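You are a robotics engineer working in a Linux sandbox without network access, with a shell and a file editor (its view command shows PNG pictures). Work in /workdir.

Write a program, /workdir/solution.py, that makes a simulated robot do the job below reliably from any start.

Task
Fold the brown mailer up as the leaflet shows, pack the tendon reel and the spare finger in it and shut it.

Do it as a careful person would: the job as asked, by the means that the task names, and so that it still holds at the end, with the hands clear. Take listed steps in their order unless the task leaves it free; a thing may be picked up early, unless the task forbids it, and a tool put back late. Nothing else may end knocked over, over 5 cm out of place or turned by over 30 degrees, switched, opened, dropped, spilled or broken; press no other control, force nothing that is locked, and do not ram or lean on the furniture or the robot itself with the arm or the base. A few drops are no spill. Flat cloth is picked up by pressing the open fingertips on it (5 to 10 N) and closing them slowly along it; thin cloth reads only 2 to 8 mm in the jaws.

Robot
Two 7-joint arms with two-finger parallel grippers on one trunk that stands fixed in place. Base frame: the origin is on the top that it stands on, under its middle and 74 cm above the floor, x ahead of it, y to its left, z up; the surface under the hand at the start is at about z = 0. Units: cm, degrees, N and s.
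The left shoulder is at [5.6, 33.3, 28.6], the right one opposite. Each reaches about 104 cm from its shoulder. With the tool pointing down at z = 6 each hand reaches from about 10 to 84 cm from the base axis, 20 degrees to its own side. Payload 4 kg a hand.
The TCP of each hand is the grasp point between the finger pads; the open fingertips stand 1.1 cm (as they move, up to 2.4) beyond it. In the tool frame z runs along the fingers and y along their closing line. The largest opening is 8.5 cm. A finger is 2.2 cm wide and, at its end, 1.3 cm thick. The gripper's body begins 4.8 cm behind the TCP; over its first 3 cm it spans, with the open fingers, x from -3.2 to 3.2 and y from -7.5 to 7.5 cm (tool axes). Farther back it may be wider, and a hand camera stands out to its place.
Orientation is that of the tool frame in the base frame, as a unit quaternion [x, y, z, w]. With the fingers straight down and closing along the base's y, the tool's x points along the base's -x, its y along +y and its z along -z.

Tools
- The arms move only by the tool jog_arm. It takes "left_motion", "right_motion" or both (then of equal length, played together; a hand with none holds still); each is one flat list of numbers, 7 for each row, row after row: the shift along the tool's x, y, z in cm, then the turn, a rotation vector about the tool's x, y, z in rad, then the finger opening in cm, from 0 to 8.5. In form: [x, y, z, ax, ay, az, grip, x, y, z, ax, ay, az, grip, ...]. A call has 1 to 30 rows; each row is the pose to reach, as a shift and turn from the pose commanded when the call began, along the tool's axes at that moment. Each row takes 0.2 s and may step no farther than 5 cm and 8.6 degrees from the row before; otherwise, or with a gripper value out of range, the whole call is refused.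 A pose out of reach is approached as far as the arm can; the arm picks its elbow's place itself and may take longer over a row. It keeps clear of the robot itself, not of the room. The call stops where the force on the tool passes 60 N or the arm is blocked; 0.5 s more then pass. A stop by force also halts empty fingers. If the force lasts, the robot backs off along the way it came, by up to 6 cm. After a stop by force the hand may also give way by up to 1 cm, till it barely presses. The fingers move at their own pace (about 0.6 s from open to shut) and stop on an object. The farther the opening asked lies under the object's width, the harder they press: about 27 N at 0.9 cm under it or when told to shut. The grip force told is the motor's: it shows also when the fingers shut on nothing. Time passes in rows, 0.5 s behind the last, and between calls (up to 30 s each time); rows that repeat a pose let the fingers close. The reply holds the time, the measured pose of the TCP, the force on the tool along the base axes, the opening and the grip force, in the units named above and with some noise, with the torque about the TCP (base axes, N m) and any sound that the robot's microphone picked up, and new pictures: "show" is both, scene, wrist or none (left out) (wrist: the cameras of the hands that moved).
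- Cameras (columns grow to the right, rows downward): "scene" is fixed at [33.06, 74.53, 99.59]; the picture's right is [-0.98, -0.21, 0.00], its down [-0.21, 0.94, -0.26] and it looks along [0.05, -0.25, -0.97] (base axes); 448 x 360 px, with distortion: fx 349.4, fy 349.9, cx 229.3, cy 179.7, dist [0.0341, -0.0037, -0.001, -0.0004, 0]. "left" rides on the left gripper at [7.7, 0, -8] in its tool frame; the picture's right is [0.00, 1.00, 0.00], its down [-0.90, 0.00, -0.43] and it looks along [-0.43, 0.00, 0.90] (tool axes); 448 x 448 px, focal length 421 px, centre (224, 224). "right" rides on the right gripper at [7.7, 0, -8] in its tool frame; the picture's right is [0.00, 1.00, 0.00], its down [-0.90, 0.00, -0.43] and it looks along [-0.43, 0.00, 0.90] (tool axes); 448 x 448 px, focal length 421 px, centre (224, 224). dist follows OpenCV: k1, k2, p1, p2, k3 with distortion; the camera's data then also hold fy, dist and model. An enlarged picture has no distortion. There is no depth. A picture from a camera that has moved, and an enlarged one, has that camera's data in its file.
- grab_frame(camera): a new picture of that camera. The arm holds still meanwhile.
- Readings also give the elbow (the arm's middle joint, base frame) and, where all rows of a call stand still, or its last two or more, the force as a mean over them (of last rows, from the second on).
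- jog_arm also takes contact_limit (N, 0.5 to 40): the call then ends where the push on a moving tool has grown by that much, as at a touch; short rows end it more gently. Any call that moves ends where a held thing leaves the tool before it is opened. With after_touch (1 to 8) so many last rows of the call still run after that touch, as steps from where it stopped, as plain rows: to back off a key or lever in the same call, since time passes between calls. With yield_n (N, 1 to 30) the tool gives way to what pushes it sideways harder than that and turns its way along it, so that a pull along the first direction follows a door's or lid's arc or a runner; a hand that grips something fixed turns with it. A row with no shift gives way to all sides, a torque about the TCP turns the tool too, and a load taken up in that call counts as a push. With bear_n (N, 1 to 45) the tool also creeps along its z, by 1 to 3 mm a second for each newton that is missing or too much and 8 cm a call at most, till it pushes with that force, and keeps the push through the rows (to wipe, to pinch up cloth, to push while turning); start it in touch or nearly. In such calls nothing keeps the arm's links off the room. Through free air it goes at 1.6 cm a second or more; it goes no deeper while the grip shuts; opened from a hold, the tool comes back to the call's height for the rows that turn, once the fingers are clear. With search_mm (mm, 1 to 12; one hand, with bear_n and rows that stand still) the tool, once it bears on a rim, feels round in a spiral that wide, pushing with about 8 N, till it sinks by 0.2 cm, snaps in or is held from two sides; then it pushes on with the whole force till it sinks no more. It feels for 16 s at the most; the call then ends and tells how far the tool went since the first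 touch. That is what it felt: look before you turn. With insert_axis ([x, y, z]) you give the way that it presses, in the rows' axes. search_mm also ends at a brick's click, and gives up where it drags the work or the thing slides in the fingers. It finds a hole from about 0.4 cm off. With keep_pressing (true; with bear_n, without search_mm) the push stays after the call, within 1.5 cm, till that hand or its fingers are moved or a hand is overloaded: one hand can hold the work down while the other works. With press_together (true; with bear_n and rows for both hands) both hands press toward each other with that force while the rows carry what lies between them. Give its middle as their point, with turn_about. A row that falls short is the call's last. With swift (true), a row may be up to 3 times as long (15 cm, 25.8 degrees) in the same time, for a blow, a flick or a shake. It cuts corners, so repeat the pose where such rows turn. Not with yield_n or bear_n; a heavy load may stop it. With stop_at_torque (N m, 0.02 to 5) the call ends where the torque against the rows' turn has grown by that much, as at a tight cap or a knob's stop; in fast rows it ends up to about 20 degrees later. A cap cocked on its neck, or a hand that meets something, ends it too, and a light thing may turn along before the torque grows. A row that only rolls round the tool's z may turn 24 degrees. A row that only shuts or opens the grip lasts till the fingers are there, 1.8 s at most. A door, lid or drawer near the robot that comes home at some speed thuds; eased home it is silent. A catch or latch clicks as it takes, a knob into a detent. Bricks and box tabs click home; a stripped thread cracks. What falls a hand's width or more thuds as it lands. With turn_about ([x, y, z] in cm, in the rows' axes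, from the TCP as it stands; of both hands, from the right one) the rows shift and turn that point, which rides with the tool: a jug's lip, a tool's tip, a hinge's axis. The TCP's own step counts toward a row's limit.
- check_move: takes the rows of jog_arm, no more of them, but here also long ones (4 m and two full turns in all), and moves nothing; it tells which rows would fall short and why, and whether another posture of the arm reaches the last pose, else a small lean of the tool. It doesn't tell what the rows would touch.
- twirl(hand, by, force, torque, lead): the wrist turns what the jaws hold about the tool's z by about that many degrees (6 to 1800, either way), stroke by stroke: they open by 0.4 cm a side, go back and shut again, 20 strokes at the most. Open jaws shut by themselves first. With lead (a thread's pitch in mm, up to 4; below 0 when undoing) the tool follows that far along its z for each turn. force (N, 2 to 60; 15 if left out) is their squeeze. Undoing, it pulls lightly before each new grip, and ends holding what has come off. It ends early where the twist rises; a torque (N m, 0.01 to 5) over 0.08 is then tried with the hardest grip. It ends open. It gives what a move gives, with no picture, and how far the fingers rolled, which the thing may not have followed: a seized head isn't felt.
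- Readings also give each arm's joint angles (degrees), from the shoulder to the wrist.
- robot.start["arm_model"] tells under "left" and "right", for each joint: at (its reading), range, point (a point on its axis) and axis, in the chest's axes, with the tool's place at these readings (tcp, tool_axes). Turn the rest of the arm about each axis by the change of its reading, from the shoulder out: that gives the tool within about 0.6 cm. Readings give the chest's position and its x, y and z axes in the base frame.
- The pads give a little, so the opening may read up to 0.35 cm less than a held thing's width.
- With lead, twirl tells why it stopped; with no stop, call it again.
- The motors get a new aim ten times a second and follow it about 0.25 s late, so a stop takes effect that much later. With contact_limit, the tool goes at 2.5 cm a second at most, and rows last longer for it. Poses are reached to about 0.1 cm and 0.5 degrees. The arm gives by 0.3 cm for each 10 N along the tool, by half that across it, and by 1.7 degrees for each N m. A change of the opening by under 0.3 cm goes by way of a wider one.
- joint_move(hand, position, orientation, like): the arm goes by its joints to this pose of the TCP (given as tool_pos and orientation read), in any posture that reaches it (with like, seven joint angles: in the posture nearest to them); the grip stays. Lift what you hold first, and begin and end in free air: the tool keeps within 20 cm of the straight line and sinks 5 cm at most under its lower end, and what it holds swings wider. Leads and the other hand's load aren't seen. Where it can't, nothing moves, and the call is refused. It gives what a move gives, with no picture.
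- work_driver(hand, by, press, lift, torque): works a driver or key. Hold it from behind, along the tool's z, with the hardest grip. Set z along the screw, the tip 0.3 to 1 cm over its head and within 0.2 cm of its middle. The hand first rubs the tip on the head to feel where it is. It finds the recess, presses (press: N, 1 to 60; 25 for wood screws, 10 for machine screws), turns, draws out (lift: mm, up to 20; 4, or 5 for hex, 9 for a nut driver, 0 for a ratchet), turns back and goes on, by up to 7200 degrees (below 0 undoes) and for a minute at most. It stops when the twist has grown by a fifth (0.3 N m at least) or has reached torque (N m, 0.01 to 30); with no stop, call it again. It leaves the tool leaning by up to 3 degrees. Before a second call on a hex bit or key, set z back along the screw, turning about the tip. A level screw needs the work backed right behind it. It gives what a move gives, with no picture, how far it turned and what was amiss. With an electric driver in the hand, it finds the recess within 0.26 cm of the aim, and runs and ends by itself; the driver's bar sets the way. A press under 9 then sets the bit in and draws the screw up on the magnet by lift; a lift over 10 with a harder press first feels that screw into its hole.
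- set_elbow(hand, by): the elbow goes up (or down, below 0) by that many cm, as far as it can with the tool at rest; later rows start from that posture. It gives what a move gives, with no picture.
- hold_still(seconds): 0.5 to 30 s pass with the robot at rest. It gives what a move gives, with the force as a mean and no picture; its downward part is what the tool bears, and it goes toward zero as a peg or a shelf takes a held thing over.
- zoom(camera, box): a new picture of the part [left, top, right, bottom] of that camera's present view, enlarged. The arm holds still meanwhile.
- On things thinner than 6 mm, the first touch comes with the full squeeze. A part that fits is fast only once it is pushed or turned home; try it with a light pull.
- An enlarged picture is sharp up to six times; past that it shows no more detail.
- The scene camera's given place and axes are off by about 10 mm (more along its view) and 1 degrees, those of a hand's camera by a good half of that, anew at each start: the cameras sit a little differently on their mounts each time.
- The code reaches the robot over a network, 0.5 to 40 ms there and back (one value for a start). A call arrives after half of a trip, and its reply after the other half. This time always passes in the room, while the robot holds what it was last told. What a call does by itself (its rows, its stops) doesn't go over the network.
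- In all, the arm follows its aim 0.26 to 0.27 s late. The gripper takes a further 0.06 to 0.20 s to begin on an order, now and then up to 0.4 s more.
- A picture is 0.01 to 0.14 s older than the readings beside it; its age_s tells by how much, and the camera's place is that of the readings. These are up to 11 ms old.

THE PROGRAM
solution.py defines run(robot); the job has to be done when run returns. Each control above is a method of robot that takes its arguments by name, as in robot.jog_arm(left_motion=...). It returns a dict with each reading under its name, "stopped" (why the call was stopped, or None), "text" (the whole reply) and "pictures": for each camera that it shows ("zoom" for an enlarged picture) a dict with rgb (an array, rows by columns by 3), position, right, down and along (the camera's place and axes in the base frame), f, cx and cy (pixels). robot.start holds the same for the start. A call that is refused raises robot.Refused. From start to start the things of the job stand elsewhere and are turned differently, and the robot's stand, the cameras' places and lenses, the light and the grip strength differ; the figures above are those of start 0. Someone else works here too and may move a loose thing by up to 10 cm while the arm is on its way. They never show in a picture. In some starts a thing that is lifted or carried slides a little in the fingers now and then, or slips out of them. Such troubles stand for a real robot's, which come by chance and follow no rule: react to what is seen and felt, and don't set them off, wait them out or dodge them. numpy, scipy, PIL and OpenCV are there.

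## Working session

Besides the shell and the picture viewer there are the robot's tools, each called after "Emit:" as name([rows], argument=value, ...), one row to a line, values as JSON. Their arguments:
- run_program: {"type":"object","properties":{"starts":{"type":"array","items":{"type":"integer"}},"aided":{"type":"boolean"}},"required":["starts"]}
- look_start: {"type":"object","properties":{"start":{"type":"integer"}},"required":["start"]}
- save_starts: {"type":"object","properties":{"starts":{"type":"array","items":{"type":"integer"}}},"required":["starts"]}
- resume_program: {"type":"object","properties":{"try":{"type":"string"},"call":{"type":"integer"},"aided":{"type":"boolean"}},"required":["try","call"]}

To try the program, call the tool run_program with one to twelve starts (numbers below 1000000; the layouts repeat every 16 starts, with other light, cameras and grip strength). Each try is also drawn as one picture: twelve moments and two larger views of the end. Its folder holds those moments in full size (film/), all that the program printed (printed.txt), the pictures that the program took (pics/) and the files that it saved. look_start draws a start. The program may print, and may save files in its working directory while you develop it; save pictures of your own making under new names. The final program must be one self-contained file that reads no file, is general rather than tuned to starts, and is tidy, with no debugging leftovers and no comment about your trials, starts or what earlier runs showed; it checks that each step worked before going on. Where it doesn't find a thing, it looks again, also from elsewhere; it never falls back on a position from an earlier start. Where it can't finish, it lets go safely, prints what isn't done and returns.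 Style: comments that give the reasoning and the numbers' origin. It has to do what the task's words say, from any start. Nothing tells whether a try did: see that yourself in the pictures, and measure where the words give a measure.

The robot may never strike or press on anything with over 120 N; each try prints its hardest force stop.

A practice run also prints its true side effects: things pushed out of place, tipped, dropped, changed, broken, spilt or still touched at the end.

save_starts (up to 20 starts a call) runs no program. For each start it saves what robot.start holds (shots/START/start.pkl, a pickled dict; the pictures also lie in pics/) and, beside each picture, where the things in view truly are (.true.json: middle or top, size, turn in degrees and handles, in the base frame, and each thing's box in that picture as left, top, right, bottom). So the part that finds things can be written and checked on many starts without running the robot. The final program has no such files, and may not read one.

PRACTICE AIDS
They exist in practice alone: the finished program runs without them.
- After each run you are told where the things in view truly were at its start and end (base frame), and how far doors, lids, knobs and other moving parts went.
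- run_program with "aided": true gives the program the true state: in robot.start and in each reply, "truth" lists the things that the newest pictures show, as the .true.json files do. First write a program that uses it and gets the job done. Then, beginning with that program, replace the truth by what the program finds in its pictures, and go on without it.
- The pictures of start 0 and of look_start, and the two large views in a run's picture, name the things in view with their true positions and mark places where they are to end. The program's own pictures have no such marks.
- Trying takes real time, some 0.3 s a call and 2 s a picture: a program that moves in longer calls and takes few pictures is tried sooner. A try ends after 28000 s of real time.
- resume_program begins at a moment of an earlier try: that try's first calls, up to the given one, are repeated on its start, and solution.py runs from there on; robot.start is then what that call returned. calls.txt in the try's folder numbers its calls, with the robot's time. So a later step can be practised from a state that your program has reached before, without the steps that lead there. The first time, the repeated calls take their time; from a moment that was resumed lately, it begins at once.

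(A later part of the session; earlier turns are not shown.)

```bash
cd /workdir; cat src/b_strokes.py
```

```text
# ---------------------------------------------------------------------------- holds
# The blank weighs a quarter of a newton, so the second hand has to hold it for every bend.
# Two fingertips set apart keep it from pivoting.

Hold = namedtuple('Hold', 'kind side pose hover')


def backed_off(pose, by):
    return pose._replace(p=pose.p - pose.R[:, 2] * by)


def swivelled(pose, pivot, turn):
    return Pose(pivot + turn @ (pose.p - pivot), turn @ pose.R, pose.grip)


def press(kind, side, spot, yaw, lean, grip):
    """Both fingertips on a spot of the card; the tool leans about the line through them."""
    R = upright(yaw)
    R = leaned(R, R[:, 0], lean)
    tip = np.array(spot, float) + Z * PAD_X * abs(np.sin(np.radians(lean)))
    pose = Pose(tip - R[:, 2] * tip_z(grip), R, grip)
    return Hold(kind, side, pose, pose._replace(p=pose.p + Z * 2.5 - R[:, 2] * 2.5))


ERECT = {'back wall': 85, 'front wall': 88, 'lid': -43}     # how the box stands once its sides are locked


def on_lid_end(folds, x, camera, depth, grip=0):
    """The jaws round the tuck flap, in line with it, so deep from its free edge."""
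    R = leaned(upright(camera), Y, 90 - folds['back wall'] - folds['lid'] - folds.get('tuck flap', 0))
    return Pose(on_panel('tuck flap', (x, 21.15 + TUCK - depth), folds) - R[:, 2] * tip_z(0), R, grip)


def _holds():
    holds = []
    leans = (-38, -20, 0, 20, 35)
    # One tip on the base, behind the reach of the overbent front wall, yet far enough from the
    # back crease that lifting the wall (3 N) cannot prise the base up.
    for x, angle, turn, lean in itertools.product((-6.5, 0, 6.5), range(0, 181, 30), (-90, 90), leans):
        spot = np.array([x, 2.0, CARD]) + rot(Z, angle) @ X * 3.5
        if abs(spot[0]) <= 6.6:
            holds.append(press('base', None, spot, angle + turn, lean, 6.3))
    for side, s in SIGN.items():
        for yaw, lean in itertools.product(range(0, 360, 30), leans):
            grip = 5 + 1.8 * np.cos(np.radians(yaw)) ** 2        # the flap is wider than it is long
            holds.append(press('flap', side, (17.7 * s, 0, CARD), yaw, lean, grip))
        for yaw, lean in itertools.product((0, 180), (0, 15, 30, 45)):
            R = leaned(upright(yaw), s * X, lean)
            for x in (2.5, 4, 5.5):                               # beside the thumb notch
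                pose = Pose(np.array([x * s, -HALF_Y, 3.0]) - R[:, 2] * tip_z(0), R, 0)
                holds.append(Hold('pinch', side, pose, backed_off(Pose(pose.p - Y * 1.0, R, 5.6), 7)))
        # On top of a finished side: the tips lie across its outer edge and leave the wing room to pass.
        # Leaned further, they would squeeze the box out sideways.
        for yaw, lean, y in itertools.product((0, 180), (15, 22), (0.5, -1)):
            R = leaned(upright(yaw), s * X, lean)
            slope = R[:, 0] * np.sign(R[0, 0]) * s
            tip = np.array([(HALF_X + CARD / 2) * s, y, HEIGHT + CARD]) + slope * (PAD_X - 0.7)
            pose = Pose(tip - R[:, 2] * tip_z(5.5), R, 5.5)
            holds.append(Hold('rim', side, pose, pose._replace(p=pose.p + Z * 1.5 + s * X * 2.5)))
    for x, camera in itertools.product((-2.5, 0, 2.5), (0, 180)):  # deep enough to hold the lid itself
        holds.append(Hold('lid', None, on_lid_end(ERECT, x, camera, 6.6), on_lid_end(ERECT, x, camera, -0.4, OPEN)))
    return holds


HOLDS = _holds()


# ---------------------------------------------------------------------------- strokes
# A crease gives elastically up to 13 degrees, yields at 1 N cm for each cm of its length, and
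# when let go keeps 0.56 of the largest bend.  So a flap that is to stand near 90 degrees is
# bent to about 145.  A stroke is a list of (pose of the tool, fold angles meanwhile).

KEEPS = 0.5
TIP_CORNERS = np.array([(i * x, j * y, z) for i in (1, -1) for j in (1, -1)
                        for x, y, z in ((PAD_X, PAD_Y, 2.4), (0.8, 1.4, 1.85))])


def low_corner(R, out, grip=0):
    """From the TCP to the lowest point of the fingertips' side that faces against `out`."""
    across = int(np.argmax(abs(out @ R[:, :2])))
    half = np.array([PAD_X, grip / 2 + PAD_Y])
    corner = -half * np.sign(R[2, :2].round(3))
    corner[across] = -half[across] * np.sign(out @ R[:, across])
    return R @ np.append(corner, tip_z(grip))


def pushing(name, flat, folds, R):
    """The shut fingers just touching the outer face of a panel at a point of it."""
    normal = -placement(name, folds)[0][:, 2]
    corners = TIP_CORNERS @ R.T
    height = corners @ normal
    weights = np.exp((height.min() - height) / 0.35)             # hands over smoothly between corners
    offset = weights @ corners / weights.sum()
    return Pose(on_panel(name, flat, folds, 0) - offset + normal * (offset @ normal - height.min()), R, 0)


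# A flat flap is started by friction on its free edge.  Long flaps bow under that push; `top` is
# the shape that the first lift ends in, and `rest` what the creases keep of it.
Lift = namedtuple('Lift', 'panel out reach push top rest')
LIFTS = {'front wall': Lift('front wall', -Y, HALF_Y + HEIGHT, 12, {'front wall': 40}, {'front wall': 17}),
         'back wall': Lift('tuck flap', Y, HALF_Y + HEIGHT + LID + TUCK, 4.5,
                           {'back wall': 7, 'lid': 29, 'tuck flap': 8}, {'lid': 6, 'tuck flap': 1})}
ON_PAD = 1.5                              # how far above the fingertip a raised edge is to ride


def swung(lift, folds, inward=0.):
    """From a flat flap's free edge to a point of its outer face, `inward` from that edge."""
    name, reach = lift.panel, lift.reach - inward
    while PANELS[name].crease > reach:
        name = PANELS[name].parent
    return on_panel(name, lift.out[:2] * reach, folds, 0) - lift.out * lift.reach


def first_lift(lift, touching, folds):
    """The poses that start a flat flap: over the table beside its edge, on it, at the edge, and up."""
    beside = touching.p + lift.out * 1.3
    return [(touching._replace(p=p), folds) for p in (beside + Z * 3.5, beside, touching.p, touching.p + swung(lift, lift.top))]


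def wall_stroke(name, folds, x, camera, sideways, forward):
    """Raise the front or the back wall by its free edge and overbend it.

    A fingertip pressed against the edge takes it along an arc by friction.  Once the flap is
    steep, the tip pushes its face.  The back wall is led by the far end of the lid, which bows
    meanwhile.  The tip stays there: sliding towards the wall would buckle the lid's crease.
    """
    lift, front = LIFTS[name], name == 'front wall'
    R = leaned(leaned(upright(camera), X, sideways), -lift.out, forward)
    touching = Pose(lift.out * lift.reach + X * x - low_corner(R, lift.out), R, 0)
    furthest = 143 if front else 134
    rest = {**folds, **({name: 74} if front else {name: 58, 'lid': 16})}

    def at(angle, preload=0.):
        shape = {name: angle}
        if not front:
            shape['lid'] = np.interp(angle, [0, 9, 45, 65, 90], [6, 26, 29, 29, 20])
            shape['tuck flap'] = np.interp(angle, [0, 9, 50, 70], [1, 6, 6, 2])
        steep = ramp(sum(shape.values()), 80 + forward, 95 + forward)
        p = touching.p + swung(lift, shape, preload * (1 - steep) + ON_PAD * steep) + R[:, 2] * ON_PAD * (1 - steep) + Z * 0.2 * steep
        return touching._replace(p=p), {**folds, **shape}

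    first = 17 if front else 0
    angles = np.arange(20, furthest, 7) if front else [1.5, 3, 5, 7, *np.arange(9, furthest, 5)]
    path = first_lift(lift, touching, folds) + [at(first, -1.0)] * 3 + [at(first)]
    path += [at(angle, 0.1 * ramp(angle, 65, 40)) for angle in angles] + [at(furthest)] * 5
    for angle in np.arange(furthest - 8, 61 if front else 45, -8):
        pose, shape = at(angle)
        path.append((pose, shape if angle > rest[name] else rest))
    return path + [(pose._replace(p=pose.p + lift.out + Z * 5), rest)]


def upright_stroke(folds, x, camera, sideways):
    """Set the back wall upright and the lid leaning back, out of the hands' way.

    A leaning wall holds its ears too high for the sides to roll over them.  The jaws take the
    tuck flap deep enough to hold the lid as well, and use the lid as a push rod on the wall.
    """
    R = leaned(upright(camera), X, sideways)
    rest = {**folds, 'back wall': 88, 'lid': -43, 'left back ear': -46, 'right back ear': -46}

    def at(wall, lid, grip=0, further=0.):
        now = {**folds, 'back wall': wall, 'lid': lid}
        along = leaned(R, Y, 90 - wall - lid)
        tip = on_panel('lid', (x, 21.15 + TUCK - 6.6 - further), now)
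        return Pose(tip - along[:, 2] * tip_z(0), along, grip), now

    first = folds['back wall'], folds['lid']
    path = [at(*first, OPEN, further) for further in (-8, -5, -2.5, 0)] + [at(*first, grip) for grip in (6, 4, 2, 0, 0, 0, 0)]
    path += [at(wall, np.interp(wall, [first[0], 70, 90, 150], [first[1], 2, -18, -60])) for wall in range(first[0] + 5, 147, 5)]
    path += [at(*state) for state in ((150, -60), (165, -75), (150, -66), (138, -60), (126, -54), (114, -48), (106, -45))]
    path += [at(106, -45, grip) for grip in (2, 4, 6, OPEN, OPEN)]
    return path + [(at(106, -45, OPEN, further)[0], rest) for further in (-4, -8)]


EAR_KNOTS = (-46, -15, 20, 70, 166)


def ear_stroke(name, folds, yaw, leans):
    """Push an ear round its upright crease with the shut fingers, almost flat against its wall.

    It then rests square.  One that stuck out would ride up the rising side and lay its wall back.
    `leans` lists the hand's turn and its lean (outwards, away from the box) at EAR_KNOTS.
    """
    out, back = PANELS[name].out, 'back' in name
    away, furthest, rest = (Y if back else -Y), 166, 88

    def at(angle, pressing=True):
        late = ramp(angle, 0, 70)                                 # by then the knuckles have to clear the walls
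        flat = (out[0] * (EAR_X + 4.2 - 1.0 * late), away[1] * (HALF_Y + 3.3 + 0.8 * late))
        now = {**folds, name: angle}
        if pressing and back:                                     # the free wall gives a little under the push
            now['back wall'] += 6 * np.cos(np.radians(angle))
        turn, outwards, further = (np.interp(angle, EAR_KNOTS, part) for part in np.transpose(leans))
        lean = out * outwards + away * further
        R = leaned(upright((yaw + turn) * out[0]), lean + 1e-9, norm(lean))
        return pushing(name, flat, now, R), {**now, name: angle if pressing else max(angle, rest)}

    start = min(folds.get(name, 0), 0)
    panel = placement(name, {**folds, name: start})[0]
    behind = at(start, False)[0]
    behind = behind._replace(p=behind.p - panel[:, 2] * 1.3)
    easing = [at(angle, False) for angle in range(furthest - 14, rest - 20, -14)]
    return ([(behind._replace(p=behind.p + panel @ out * 3 + out + Z), folds), (behind, folds)]
            + [at(angle) for angle in [*range(start, 30, 7), *range(35, furthest, 11)] + [furthest] * 5]
            + easing + [(backed_off(easing[-1][0], 5), easing[-1][1])])


SIDE_PARTS = ('outer wall', 'wall top', 'inner wall', 'front ear', 'back ear')


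def side_folds(side, folds, raised, rolled):
    """The outer wall pushes the ears in as it rises.  Of the double crease, the first one yields first."""
    ears = {f'{side} {end} ear': max(folds[f'{side} {end} ear'], raised) for end in ('front', 'back')}
    inner = max(min(0.4 * rolled, 14), rolled - 90)
    return {**folds, **ears, f'{side} outer wall': raised, f'{side} wall top': rolled - inner, f'{side} inner wall': inner}


STANDS = 78                               # an outer wall stays above this angle only if its tab holds it


def locked(folds):
    """The angles of the sides that stand, and of the ears inside them."""
    return {f'{side} {part}': 90 for side in SIGN for part in SIDE_PARTS if folds.get(f'{side} outer wall', 0) > STANDS}


def astride(R, out, x, y, height, grip):
    """The jaws closing along `out`, with the outer finger's pad at x and the tips at a height."""
    low = low_corner(R, out, grip)
    return Pose(out * (x - grip / 2) + Y * (y - low[1]) + Z * (height - low[2]), R, grip)


def side_point(side, folds, inward=0.):
    """Distance from the middle and height of a point on an inner wall's outer face."""
    point = on_panel(f'{side} inner wall', (SIGN[side] * (SIDE_END - inward), 0), folds, 0)
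    return point[0] * SIGN[side], point[2]


SIDE_TILT = 3.5                           # lifts a flat side's edge 1.8 cm off the table


def side_stroke(side, folds, y, camera, lean):
    """Raise a side's outer wall, while the holder tilts the card so that a finger gets below its edge.

    The double crease above the wall is only half as strong as its own, so a push on the free edge
    raises the inner wall instead.  That serves as a handle: the jaws shut on it and pull it up.
    """
    out, R, grip = SIGN[side] * X, leaned(upright(camera), Y, lean), 6.8
    below = 1.2                                                   # the tip, under the edge

    def edge(raised, rolled):
        return side_point(side, side_folds(side, folds, raised, rolled))

    def at(x, height, opening, raised, rolled):
        return astride(R, out, x, y, height, opening), side_folds(side, folds, raised, rolled)

    def lifting(rolled, away=0., up=0.):
        """At first the hand leans outwards, which keeps its inner finger above the outer wall."""
        x, z = edge(0, rolled)
        pose, now = at(x + away, z + up - below, grip, 0, rolled)
        return swivelled(pose, out * x + Z * z, rot(np.cross(Z, out), 18 * ramp(rolled, 40, 10))), now

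    path = [lifting(0, 1.2, 5), lifting(0, 1.2), lifting(0)] + [lifting(rolled, -0.1) for rolled in range(2, 47, 4)]
    (x, z), (shut_x, shut_z) = edge(0, 46), edge(0, 90)
    centre, depth = shut_x - CARD / 2, shut_z - (z - below)
    for share in (0.2, 0.4, 0.6, 0.8, 1, 1, 1, 1):
        opening = grip * (1 - share)
        path.append(at((x - grip / 2) * (1 - share) + centre * share + opening / 2, z - below, opening, 0, 45 + 45 * share))
    for raised in [*range(6, 91, 6), 90, 90, 90]:
        x, z = edge(raised, 90 - raised)
        path.append(at(x - CARD / 2, z - depth, 0, raised, 90 - raised))
    path += [at(x + 0.8 * opening, z - depth, opening, 90 - 6 * opening, 6 * opening) for opening in (1.7, 3.4, 5.1, grip, grip)]
    return path + [at(x + 0.8 * grip, z + 1.5, grip, 40, 36)]


def roll_stroke(side, folds, y, camera, lean):
    """Roll a raised side's inner wall over the ears and squeeze until its tab clicks home.

    One finger of the half open jaws leads the inner wall over.  By then the other one has come
    down outside the outer wall, and shutting the jaws finishes the fold.
    """
    out, R, grip = SIGN[side] * X, leaned(upright(camera), Y, lean), 4.6

    def leading(raised, rolled, away=0.):
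        now = side_folds(side, folds, raised, rolled)
        x, z = side_point(side, now, 2.3)
        slope = np.radians(raised + rolled)
        shoulder = max(0.68 * np.sin(slope) + 0.55 * np.cos(slope), 0) / max(np.sin(slope), 0.5)
< truncated lines 289-338 >
... * (item.tips + PAD_X * abs(R[2, 0]) - 0.6 * R[2, 2])  # 0.6 up from the tips
    return Pose(pad - R[:, 2] * (tip_z(width) - 0.6), R, width)


def pack_stroke(item, folds, camera, lean):
    pose = grasp(item, camera, lean)
    return [(pose._replace(p=pose.p + (*item.place, height)), folds) for height in (10, 7.5, 4.5, OVER_FLOOR)]


def wing_stroke(name, folds, yaw, outward, forward):
    """Lift a wing's edge on the flank of the shut fingers, then lay it flat on the lid with their tip."""
    out, furthest, rest = PANELS[name].out, 175, 92
    R = leaned(leaned(upright(yaw), out, outward), -Y, forward)
    shaft = -R[:, 2] @ placement('lid', folds)[0]                 # towards the wrist, in the lid's axes
    flush = np.degrees(np.arctan2(shaft[2], shaft @ out))         # the wing's angle when it lies along the fingers

    def at(angle, pressing=True):
        now, level = {**folds, name: angle}, {**folds, name: max(angle, flush)}
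        edge = [on_panel(name, (out[0] * 13, 17.2), state) for state in (now, level)]
        pose = pushing(name, (out[0] * (13 - 1.6), 17.2 - 1.6 * shaft[1]), level, R)
        return pose._replace(p=pose.p + edge[0] - edge[1]), {**folds, name: angle if pressing else max(angle, rest)}

    below = at(-14)[0]
    easing = [at(angle, False) for angle in range(furthest - 15, rest - 20, -15)]
    return ([(below._replace(p=below.p + out * 3 + Z), folds), (below, folds)]
            + [at(angle) for angle in [*range(0, furthest, 10)] + [furthest] * 12]
            + easing + [(backed_off(easing[-1][0], 5), easing[-1][1])])


def tuck_stroke(folds, x, camera):
    """Take the tuck flap in the jaws and turn it up, no further than square.

    What it has left of its spring presses on the front wall and is what keeps the lid shut.
    No hold is needed: the leaning lid passes the moment on to the table.
    """
    furthest, rest = 100, 48

    def at(angle, grip=0, depth=3.):
        now = {**folds, 'tuck flap': angle}
        return on_lid_end(now, x, camera, depth, grip), now

    path = [at(0, OPEN, depth) for depth in (-3, 3)] + [at(0, grip) for grip in (6, 4, 2, 0, 0, 0, 0)]
    path += [at(angle) for angle in [*range(6, furthest, 6)] + [furthest] * 4 + [*range(furthest - 7, rest, -7)]]
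    return path + [at(rest, grip) for grip in (2, 4, 6, 6)] + [at(rest, 6, -3)]


def shut_stroke(folds, x, camera, sideways):
    """Bring the lid over with one fingertip while the other keeps the tuck flap bent.

    The flap's edge only clears the front wall when it is bent to 106 degrees, more than it keeps
    by itself.  Lid and flap form a roof, and the half open jaws come down on its two slopes.
    """
    loose, first = folds['tuck flap'], folds['back wall'] + folds['lid'] - 90

    def at(tilt, tuck, lean, behind=1.2, grip=OPEN):
        """The lid leans forward by `tilt`, the hand back by `lean`; the rear tip is so far `behind` the ridge."""
        wall = np.interp(tilt, [first, -25], [folds['back wall'], 91])
        now = {**folds, 'back wall': wall, 'lid': 90 + tilt - wall, 'tuck flap': tuck}
        R = leaned(leaned(upright(camera), X, sideways), Y, lean)
        corner = R @ [-PAD_X * np.sign(round(R[2, 0], 3)), np.sign(R[1, 1]) * grip / 2, tip_z(grip)]
        return Pose(on_panel('lid', (x, 21.15 - behind), now, 0) - corner, R, grip), now

    def roof(tilt, tuck, lean, down):
        """The front tip is so far down the flap; the rule of sines gives the rest."""
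        front, rear, ridge = np.sin(np.radians([tilt + tuck - 90 + lean, 90 - tilt - lean, tuck]))
        return at(tilt, tuck, lean, down * front / rear, down * ridge / rear + 0.1)

    start = at(first, loose, 46)[0]
    start = start._replace(p=start.p + Y * 1.5 - Z)
    path = [(backed_off(start, 7), folds), (start, folds)]
    path += [at(tilt, loose, np.interp(tilt, [first, 22], [46, 38])) for tilt in range(first, 22, 7)]
    path += [at(22, loose, 38, grip=grip) for grip in (7, 5.5, 4.7, 4.7)]
    knots = np.array([(24, loose, 32, 3.6), (32, 62, 18, 3.6), (39, 76, 8, 3.6), (45, 90, 0, 3.6), (49, 102, 0, 3.6), (52, 111, 0, 3.5),
                      (58, 111, 0, 2.9), (64, 110, 0, 2.35), (70, 104, 0, 1.8)])
    path += [roof(*row) for a, b in zip(knots, knots[1:]) for row in np.linspace(a, b, 3, endpoint=False)]
    path += [at(tilt, 100, 0, 5.25, grip) for tilt, grip in ((70, 5.1), (72, 5.3), (74, 5.6), (76, 5.9), (77, 6.2), (78, 6.5), (79, 6.8), (80, 6.8))]
    path += [at(tilt, 90, 0, 5.25, 6.8) for tilt in (83, 86, 88, 90, 91, 91, 91, 91)]
    return path + [(backed_off(path[-1][0], 5), path[-1][1])]


# ---------------------------------------------------------------------------- steps

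def some(items, count):
    """So many items spread evenly over a list, with both of its ends."""
    return [items[k] for k in np.linspace(0, len(items) - 1, count).round().astype(int)]


def stacked(poses):
    return Pose(*(np.array(part, float) for part in zip(*poses)))


# What each kind of step is called, and the least angles that it has to leave for the next ones to work.
GOALS = {'wall': lambda name: (f'raise the {name}', {name: 57} if name == 'front wall' else {name: 45, 'lid': -20}),
         'upright': lambda name: ('set the back wall upright', {name: 78, 'lid': -70}),
         'ear': lambda name: (f'fold in the {name}', {name: 72}),
         'side': lambda side: (f'raise the {side} side', {f'{side} outer wall': 28}),
         'roll': lambda side: (f'roll in and lock the {side} side', {f'{side} outer wall': STANDS}),
         'seat': lambda side: (f'press the {side} tab home', {f'{side} outer wall': STANDS}),
         'pack': lambda item: (f'pack the {item.name}', {}),
         'wing': lambda name: (f'bend the {name}', {name: 82}),
         'tuck': lambda name: (f'bend the {name}', {name: 35}),
         'shut': lambda name: ('shut the lid', {name: 82, 'tuck flap': 78})}


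class Step:
    """One bend, with all the strokes and holds that keep clear of the card and of each other."""

    def __init__(self, kind, subject, folds, touched, make, choices, may_hold):
        self.kind, self.subject, self.before = kind, subject, folds
        self.title, self.goal = GOALS[kind](subject)
        self.touched, self.make, self.choices, self.may_hold = touched, make, list(choices), may_hold
        self.after = self.bent = make(*self.choices[0])[-1][1]    # bent: by the stroke alone
        self.strokes, self.tried = None, []                       # tried: (hand, number of its stroke)
        self.limit = dict.fromkeys(HANDS, 3.)                     # on the margin that a hand has with each stroke

    def outcomes(self, folds):
        """All the shapes that a try may have left."""
        if self.kind in ('side', 'roll', 'seat'):
            sprung = itertools.product(range(1, 64, 4), range(1, 125, 8))
            return [side_folds(self.subject, folds, *state) for state in [*sprung, *[(90, 180)] * (self.kind != 'side')]]
        spans = {'back wall': range(1, 110, 4), 'lid': range(-65, 98 if self.kind == 'shut' else 45, 4), 'tuck flap': range(1, 110, 6)}
        angles = itertools.product(*(spans.get(name, range(-62, 130, 3)) for name in self.goal))
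        return [{**folds, **dict(zip(self.goal, these))} for these in angles]

    def again(self, seen):
        """The same step, from the shape that a try has left."""
        step = self.remake({**self.before, **{name: round(seen[name]) for name in self.touched if name in seen}})
        step.remake, step.after, step.tried = self.remake, self.after, self.tried
        return step

    def prepare(self):
        if self.strokes is not None:
            return self
        states = [folds for _, folds in self.make(*self.choices[0])]
        keys = sorted({0, 1, *some(range(2, len(states)), 22)})
        others = [name for name in PANELS if name not in self.touched]
        dots = {k: (raised_dots(states[k], self.touched), raised_dots(states[k], others)) for k in keys}
        self.strokes, room = [], []
        for choice in self.choices:
            stroke = [pose for pose, _ in self.make(*choice)]
            gap = min(hand_gap(stroke[0]._replace(p=p), dots[0][1]) for p in np.linspace(stroke[0].p, stroke[1].p, 4))
            for k in keys:
                # The links may graze the flap that is being pushed; it gives way.
                gap = min(gap, hand_gap(stroke[k], dots[k][0], slice(2, None)) + 0.6,
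                          hand_gap(stroke[k], dots[k][1]), lowest_link(stroke[k]) - CARD)
                if gap < 0.3:
                    break
            else:
                self.strokes.append(stroke)
                room.append(gap)
        self.stroke_room = np.array(room)
        self.keys = stacked([stacked([stroke[0], *some(stroke[1:], 7)]) for stroke in self.strokes])

        if not self.may_hold:
            self.holds, self.apart, self.twist = [None], np.full((len(room), 1), 9.), np.zeros((len(room), 1))
            return self

        swept = np.concatenate([part for k in keys for part in dots[k]])
        self.holds, room = [], []
        for hold in filter(self.may_hold, HOLDS):
            gripped = {'pinch': ['front wall'], 'lid': ['lid', 'tuck flap'], 'rim': [f'{hold.side} {part}' for part in SIDE_PARTS]}.get(hold.kind, [])
            rest = np.concatenate([raised_dots(states[k], set(PANELS) - set(gripped)) for k in keys]) if gripped else swept
            opened = hold.pose._replace(grip=hold.hover.grip)
            gap = min(hand_gap(opened, np.concatenate(dots[0]), slice(2, None)), hand_gap(hold.pose, rest) + (0.5 if hold.kind == 'rim' else 0.2),
                      hand_gap(hold.hover, np.concatenate(dots[0])), lowest_link(hold.pose) - CARD)
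            if gap >= 0.3:
                self.holds.append(hold)
                room.append(gap)
        self.hold_room = np.array(room)
        self.hold_poses = stacked([hold.pose for hold in self.holds])
        self.hovers = stacked([hold.hover for hold in self.holds])
        holder = hand_balls(*self.hold_poses)[:, None]
        radii = BALLS[:, 3] + 1.0 * (BALLS[:, 2] < -20)           # the robot keeps its wrists further apart
        self.apart = np.array([balls_gap(hand_balls(*stacked(some(stroke, 16))), radii, holder, radii).min(1)
                               for stroke in self.strokes])
        waiting = hand_balls(*stacked([stroke[0] for stroke in self.strokes]))[:, None]
        self.apart = np.minimum(self.apart, balls_gap(waiting, radii, hand_balls(*self.hovers), radii))
        # A push that passes the holder at a distance twists the card under it; it slips near 130 N cm.
        self.twist = np.zeros_like(self.apart)
        if self.kind == 'wall':
            tips = [poses.p + poses.R[..., 2] * 2 for poses in (stacked([stroke[2] for stroke in self.strokes]), self.hold_poses)]
            self.twist = abs(tips[0][:, None, 0] - tips[1][:, 0]) * LIFTS[self.subject].push
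            self.apart = np.minimum(self.apart, (105 - self.twist) / 10)
        return self


def wall_step(name, folds):
    front = name == 'front wall'
    choices = itertools.product((-5.5, -2.6, 2.6, 5.5) if front else (-3.8, 3.8), (-90, 90), (0, -14, 14, -28, 28), (0, 10))
    touched = [name] if front else [name, 'lid', 'tuck flap']
    return Step('wall', name, folds, touched, lambda *choice: wall_stroke(name, folds, *choice), choices,
                lambda hold: hold.kind == ('base' if front else 'flap'))


def upright_step(folds):
    choices = itertools.product((-4, 0, 4), (0, 180), (0, -12, 12))
    return Step('upright', 'back wall', folds, ['back wall', 'lid', 'tuck flap'], lambda *choice: upright_stroke(folds, *choice),
                choices, lambda hold: hold.kind == 'flap')


def ear_step(side, end, folds):
    name = f'{side} {end} ear'
    if end == 'front':
        choices = [(yaw, [(0, *lean)] * 5) for yaw in range(0, 360, 30) for lean in itertools.product((0, 18, 34), (-15, 0, 15))]
    else:
        choices = [(yaw, [(0, *first), (-10, 48, 5), (-33, 24 + last / 2, -5), (-58, 9 + last, -13), (turn, last, -20)])
                   for yaw in (-20, -8, 4, 160, 172, 184) for first in ((52, 6), (48, 15)) for last in (3, 17, 30) for turn in (-70, -88)]
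    return Step('ear', name, folds, [name], lambda *choice: ear_stroke(name, folds, *choice), choices,
                lambda hold: hold.kind == 'pinch')


def side_step(side, kind, folds):
    touched = [f'{side} {part}' for part in SIDE_PARTS]
    if folds.get(f'{side} outer wall', 0) > STANDS:
        choices = itertools.product(range(0, 360, 90), (0, -15, 15, -30))
        return Step('seat', side, folds, touched, lambda *choice: seat_stroke(side, folds, *choice), choices, None)
    choices = itertools.product((-2.4, 2.4) if kind == 'side' else (-1.2, 0, 1.2), (-90, 90), (0, -12, 12, -24, -36))
    stroke = side_stroke if kind == 'side' else roll_stroke
    return Step(kind, side, folds, touched, lambda *choice: stroke(side, folds, *choice), choices,
                lambda hold: hold.kind == 'pinch')


def pack_step(item, folds):
    choices = itertools.product((item.camera, item.camera + 180), (0, -15, 15, -30, 30))
    return Step('pack', item, folds, ['front wall'], lambda *choice: pack_stroke(item, folds, *choice), choices, None)


def wing_step(side, folds):
    name = f'{side} lid wing'
    choices = itertools.product(range(0, 360, 30), (25, 36, 47), (-10, 8, 26))
    return Step('wing', name, folds, [name], lambda *choice: wing_stroke(name, folds, *choice), choices,
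                lambda hold: hold.kind == 'lid')


def tuck_step(folds):
    choices = itertools.product((-2.5, 0, 2.5), (0, 180))
    return Step('tuck', 'tuck flap', folds, ['tuck flap'], lambda *choice: tuck_stroke(folds, *choice), choices, None)


def shut_step(folds):
    choices = itertools.product((-2.5, 0, 2.5), (0, 180), (0, -10, 10, -20, 20))
    return Step('shut', 'lid', folds, ['lid', 'tuck flap', 'front wall'], lambda *choice: shut_stroke(folds, *choice),
                choices, lambda hold: hold.kind == 'rim')


def leaflet_steps():
    """The bends in the leaflet's order, with the packing as soon as the box stands."""
    steps = []

    def add(make, *arguments):
        steps.append(make(*arguments, steps[-1].after if steps else {}))
        steps[-1].remake = functools.partial(make, *arguments)

    add(wall_step, 'front wall')
    add(wall_step, 'back wall')
    add(upright_step)
    steps[-1].after = {**steps[-1].after, 'front wall': 90}       # from here on it is held upright
    for side, end in itertools.product(SIGN, ('back', 'front')):
        add(ear_step, side, end)
    for side, kind in itertools.product(('right', 'left'), ('side', 'roll')):
        add(side_step, side, kind)
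    steps[-1].after = {**steps[-1].after, **ERECT}
    for item in (REEL, FINGER):
        add(pack_step, item)
    for side in SIGN:
        add(wing_step, side)
    add(tuck_step)
    add(shut_step)
    return steps
```

```bash
cd /workdir; sed -n 275,345p src/b_strokes.py; cat src/d_arms.py
```

```text
def roll_stroke(side, folds, y, camera, lean):
    """Roll a raised side's inner wall over the ears and squeeze until its tab clicks home.

    One finger of the half open jaws leads the inner wall over.  By then the other one has come
    down outside the outer wall, and shutting the jaws finishes the fold.
    """
    out, R, grip = SIGN[side] * X, leaned(upright(camera), Y, lean), 4.6

    def leading(raised, rolled, away=0.):
        now = side_folds(side, folds, raised, rolled)
        x, z = side_point(side, now, 2.3)
        slope = np.radians(raised + rolled)
        shoulder = max(0.68 * np.sin(slope) + 0.55 * np.cos(slope), 0) / max(np.sin(slope), 0.5)
        return astride(R, out, x + shoulder + away + PAD_Y + grip, y, z, grip), now

    def squeezing(opening, height, slack, rolled):
        x = HALF_X + CARD / 2 + slack - max(0.84 - opening, 0) / 2
        return astride(R, out, x, y, height, opening), side_folds(side, folds, 90, rolled)

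    def shoving(raised, tilt, opening, away=0.):
        """Leaned outwards, which lifts the inner finger, the outer one pushes the outer wall."""
        tip = on_panel(f'{side} outer wall', (SIGN[side] * (HALF_X + 5.2), y), {f'{side} outer wall': raised}, -0.2) + out * away
        pose = astride(R, out, tip @ out, y, tip[2], opening)
        return swivelled(pose, tip, rot(np.cross(Z, out), tilt)), side_folds(side, folds, raised, bent)

    risen, bent = folds[f'{side} outer wall'], folds[f'{side} wall top'] + folds[f'{side} inner wall']
    if bent < 65:
        path = [leading(40, 36, 2)] + [leading(*state) for state in (
            (40, 36), (45, 38), (50, 40), (54, 44), (58, 49), (62, 55), (65, 62), (68, 69), (70, 76), (72, 83), (74, 90), (75, 97), (77, 103))]
        path += [squeezing(grip, 5.8, 1.2, 96), squeezing(grip, 5.4, 0.6, 100)]
    else:                                                         # rolled before: its inner wall offers no face to push on
        path = [shoving(risen, 32, 7.4, 1.2)] + [shoving(raised, 32, 7.4) for raised in np.linspace(risen, 90, 8)]
        path += [shoving(90, tilt, grip + tilt * 0.08) for tilt in (26, 20, 14, 7, 0)]
    path.insert(0, (backed_off(path[0][0], 4), path[0][1]))
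    path += [squeezing(*row) for row in ((grip, 4.7, 0.3, 110), (grip, 4.0, 0.3, 119), (4.2, 3.4, 0.3, 128), (3.4, 3.0, 0.3, 140),
                                         (2.6, 3.0, 0.3, 150), (1.8, 3.0, 0.2, 162), (1.2, 3.0, 0.1, 172), (0.6, 3.0, 0, 180))]
    # The tab rides on the base until it is over its slot.  The shut jaws slide down towards it and drag it in.
    bottom = 1.7 + abs(lean) / 40
    path += [squeezing(0, height, 0, 180) for height in (3.0, 3.0, *np.linspace(3.0, bottom, 9))]
    opened = squeezing(3.0, bottom + 0.2, 1.08, 180)
    return path + [opened] * 3 + [(backed_off(opened[0], 8), opened[1])]


def seat_stroke(side, folds, camera, lean):
    """Press on top of a side whose tab has caught on the edge of its slot without clicking home."""
    R = leaned(upright(camera), Y, lean)
    on_top = pushing(f'{side} wall top', (SIGN[side] * (HALF_X + HEIGHT + 0.3), 0), folds, R)
    return [(on_top._replace(p=on_top.p + Z * height), folds) for height in (4, 0.8, 0, 0.8, 4)]


# The reel goes to the back and the spare finger across the front, clear of where the wings and the
# tuck flap come down.  `camera` is the hand's heading there, `tips` their height above the item's underside.
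Item = namedtuple('Item', 'name size place camera tips yaws')
REEL = Item('tendon reel', (5, 5, 1.7), (1.0, 1.6), 90, 0.35, range(0, 360, 20))
FINGER = Item('spare finger', (11.5, 1.8, 1.9), (0, -2.1), 0, 0.7, (0, 180))
SQUEEZE = 1.2                             # asked under an item's width: the full grip
OVER_FLOOR = 1.8                          # from this high on, an item is lowered by feel


def grasp(item, camera, lean):
    """The hand round an item that lies at the origin, leaned about its closing line."""
    R, width = leaned(upright(camera), upright(camera)[:, 0], lean), item.size[1]
    pad = Z * (item.tips + PAD_X * abs(R[2, 0]) - 0.6 * R[2, 2])  # 0.6 up from the tips
    return Pose(pad - R[:, 2] * (tip_z(width) - 0.6), R, width)


def pack_stroke(item, folds, camera, lean):
    pose = grasp(item, camera, lean)
    return [(pose._replace(p=pose.p + (*item.place, height)), folds) for height in (10, 7.5, 4.5, OVER_FLOOR)]


# ---------------------------------------------------------------------------- driving the arms

class Arms:
    """The robot's controls in terms of poses in the base frame."""

    def __init__(self, robot, room):
        self.robot, self.room, self.reading, self.clicks = robot, room, robot.start, 0
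        self.aim = {hand: self.pose(hand) for hand in HANDS}     # what each hand was last told
        self.pressing = None                                      # (hand, force) while one holds the card down
        self.loads = {}                                           # of a hand that carries: balls (x, y, z, radius) in its frame

    def pose(self, hand):
        return Pose(np.array(self.reading[f'{hand}_tool_pos'], float),
                    Rotation.from_quat(self.reading[f'{hand}_orientation']).as_matrix(),
                    float(np.clip(self.reading[f'{hand}_grip_width'], 0, OPEN)))

    def force(self, hand):
        return np.array(self.reading.get(f'{hand}_mean force', self.reading[f'{hand}_wrist_force']), float)

    def torque(self, hand):
        """About the TCP, in N cm."""
        return np.array(self.reading[f'{hand}_wrist_torque'], float) * 100

    def balls(self, hand):
        return arm_balls(hand, *self.pose(hand), np.array(self.reading[f'{hand}_elbow'], float))[0]

    def call(self, control, **arguments):
        try:
            reading = getattr(self.robot, control)(**arguments)
        except self.robot.Refused as refusal:
            raise Trouble(f'{control} was refused: {refusal}') from refusal
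        self.clicks += 'click' in reading['text']
        if 'left_tool_pos' in reading:
            self.reading = reading
        return reading

    def settle(self, hand, turn=False):
        """Count from where the hand is.  After a stop the robot does so too, also for its turn."""
        pose, aim = self.pose(hand), self.aim[hand]
        self.aim[hand] = Pose(pose.p, pose.R if turn else aim.R, aim.grip)

    def move(self, hand, poses, stride=4.6, swing=8.2, **options):
        """Run through these poses, a row each or more if far apart.  Returns why it stopped."""
        if self.pressing and self.pressing[0] == hand:
            self.pressing = None
        while poses:
            origin, rows = self.aim[hand], []
            for pose in poses:
                last = rows[-1] if rows else origin
                turn = rotvec(last.R.T @ pose.R)
                count = int(max(norm(pose.p - last.p) / stride, np.degrees(norm(turn)) / swing)) + 1
                rows += [Pose(last.p + (pose.p - last.p) * share, last.R @ Rotation.from_rotvec(turn * share).as_matrix(), pose.grip)
                         for share in np.arange(1, count + 1) / count]
            batch = list(itertools.takewhile(lambda row: norm(rotvec(origin.R.T @ row.R)) < 2.6, rows[:30]))
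            if self.safe_rows(hand, batch) < len(batch):
                self.raise_elbow(hand, 3)
                batch = batch[:self.safe_rows(hand, batch)]
                if not batch:
                    raise Trouble(f'the {hand} elbow has no room')
            motion = [float(value) for row in batch
                      for value in (*(row.p - origin.p) @ origin.R, *rotvec(origin.R.T @ row.R), row.grip)]
            reading = self.call('jog_arm', **{f'{hand}_motion': motion}, **options)
            self.aim[hand], poses, stopped = batch[-1], rows[len(batch):], reading['stopped']
            if 'out of reach' in reading['text'] and norm(self.pose(hand).p - batch[-1].p) > 0.5:
                stopped = stopped or 'out of reach'
            if stopped:
                self.settle(hand, True)
                if 'held thing left' not in stopped or hand in self.loads:
                    return stopped
                # Also told when fingertips merely come off the card: go on from the nearest row.
                poses = rows[np.argmin([norm(row.p - self.aim[hand].p) for row in batch]):]
                if self.pressing:
                    self.settle(self.pressing[0], True)
                    self.keep_pressing(*self.pressing)
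            elif 'bear_n' in options:
                # The robot has crept on by itself, and its aim lies ahead by what the arm gives.
                way = origin.R @ options['insert_axis']
                give = options['bear_n'] * (0.015 + 0.015 * (way @ origin.R[:, 2]) ** 2)
                crept = way * ((self.pose(hand).p - batch[-1].p) @ way + give)
                self.aim[hand], *poses = [row._replace(p=row.p + crept) for row in [batch[-1]] + poses]
        return None

    def elbows(self, hand, rows):
        """Where the elbow will be at these rows: the robot turns its joints by the least that makes each step."""
        model, angles, elbows = self.robot.start['arm_model'][hand], np.array(self.reading[f'{hand}_joint angles'], float), []
        for row, share in itertools.product(rows, (0.5, 1)):
            R, shift, axes, points = np.eye(3), SHOULDER[hand] * Z, [], []
            for axis, point, change in zip(model['axis'], model['point'], angles - model['at']):
                axes.append(R @ axis)
                points.append(R @ point + shift)
                turn = rot(axes[-1], change)
                R, shift = turn @ R, turn @ (shift - points[-1]) + points[-1]
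            p, tool = R @ model['tcp'] + shift, R @ np.transpose(model['tool_axes'])
            jacobian = np.hstack([np.cross(axes, p - points), axes]).T
            step = np.linalg.pinv(jacobian) @ np.r_[row.p - p, rotvec(row.R @ tool.T)] * share
            elbows.append(points[3] + step[:3] @ np.cross(axes[:3], points[3] - points[:3]))
            angles += np.degrees(step)
        return np.array(elbows[1::2])

    def safe_rows(self, hand, rows):
        """That way the elbow drifts to the side, while the plans count on its being up.  How many rows keep it clear?"""
        planned, real = (self.room.arm_gap(arm_balls(hand, *stacked(rows), elbows)[0], len(BALLS))
                         for elbows in (None, self.elbows(hand, rows)))
        now = self.room.arm_gap(self.balls(hand), len(BALLS))
        return np.logical_and.accumulate(real > np.clip(np.minimum(planned - 2, now - 0.3), min(now - 0.3, 0.5), 2.5)).sum()

    def raise_elbow(self, hand, tolerance):
        """One call takes back about half of the drift."""
        for _ in range(3):
            if norm(posture(hand, *self.pose(hand)[:2])[0] - self.reading[f'{hand}_elbow']) > tolerance:
                self.call('set_elbow', hand=hand, by=10)

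    def shift(self, hand, by, **options):
        return self.move(hand, [self.aim[hand]._replace(p=self.aim[hand].p + by)], **options)

    def grip(self, hand, opening):
        self.move(hand, [self.aim[hand]._replace(grip=opening)] * 5)

    def touch(self, hand, by, force, stride=0.2):
        """Go slowly until something is felt."""
        return self.shift(hand, by, stride=stride, contact_limit=force) is not None

    def bear(self, hand, poses, force, way=-Z, **options):
        """Run through poses while the robot keeps up a push."""
        return self.move(hand, poses, bear_n=force, insert_axis=(way @ self.aim[hand].R).tolist(), **options)

    def keep_pressing(self, hand, force, pose=None):
        self.bear(hand, [pose or self.aim[hand]] * (4 if pose else 8), force, keep_pressing=True)
        self.pressing = hand, force
```

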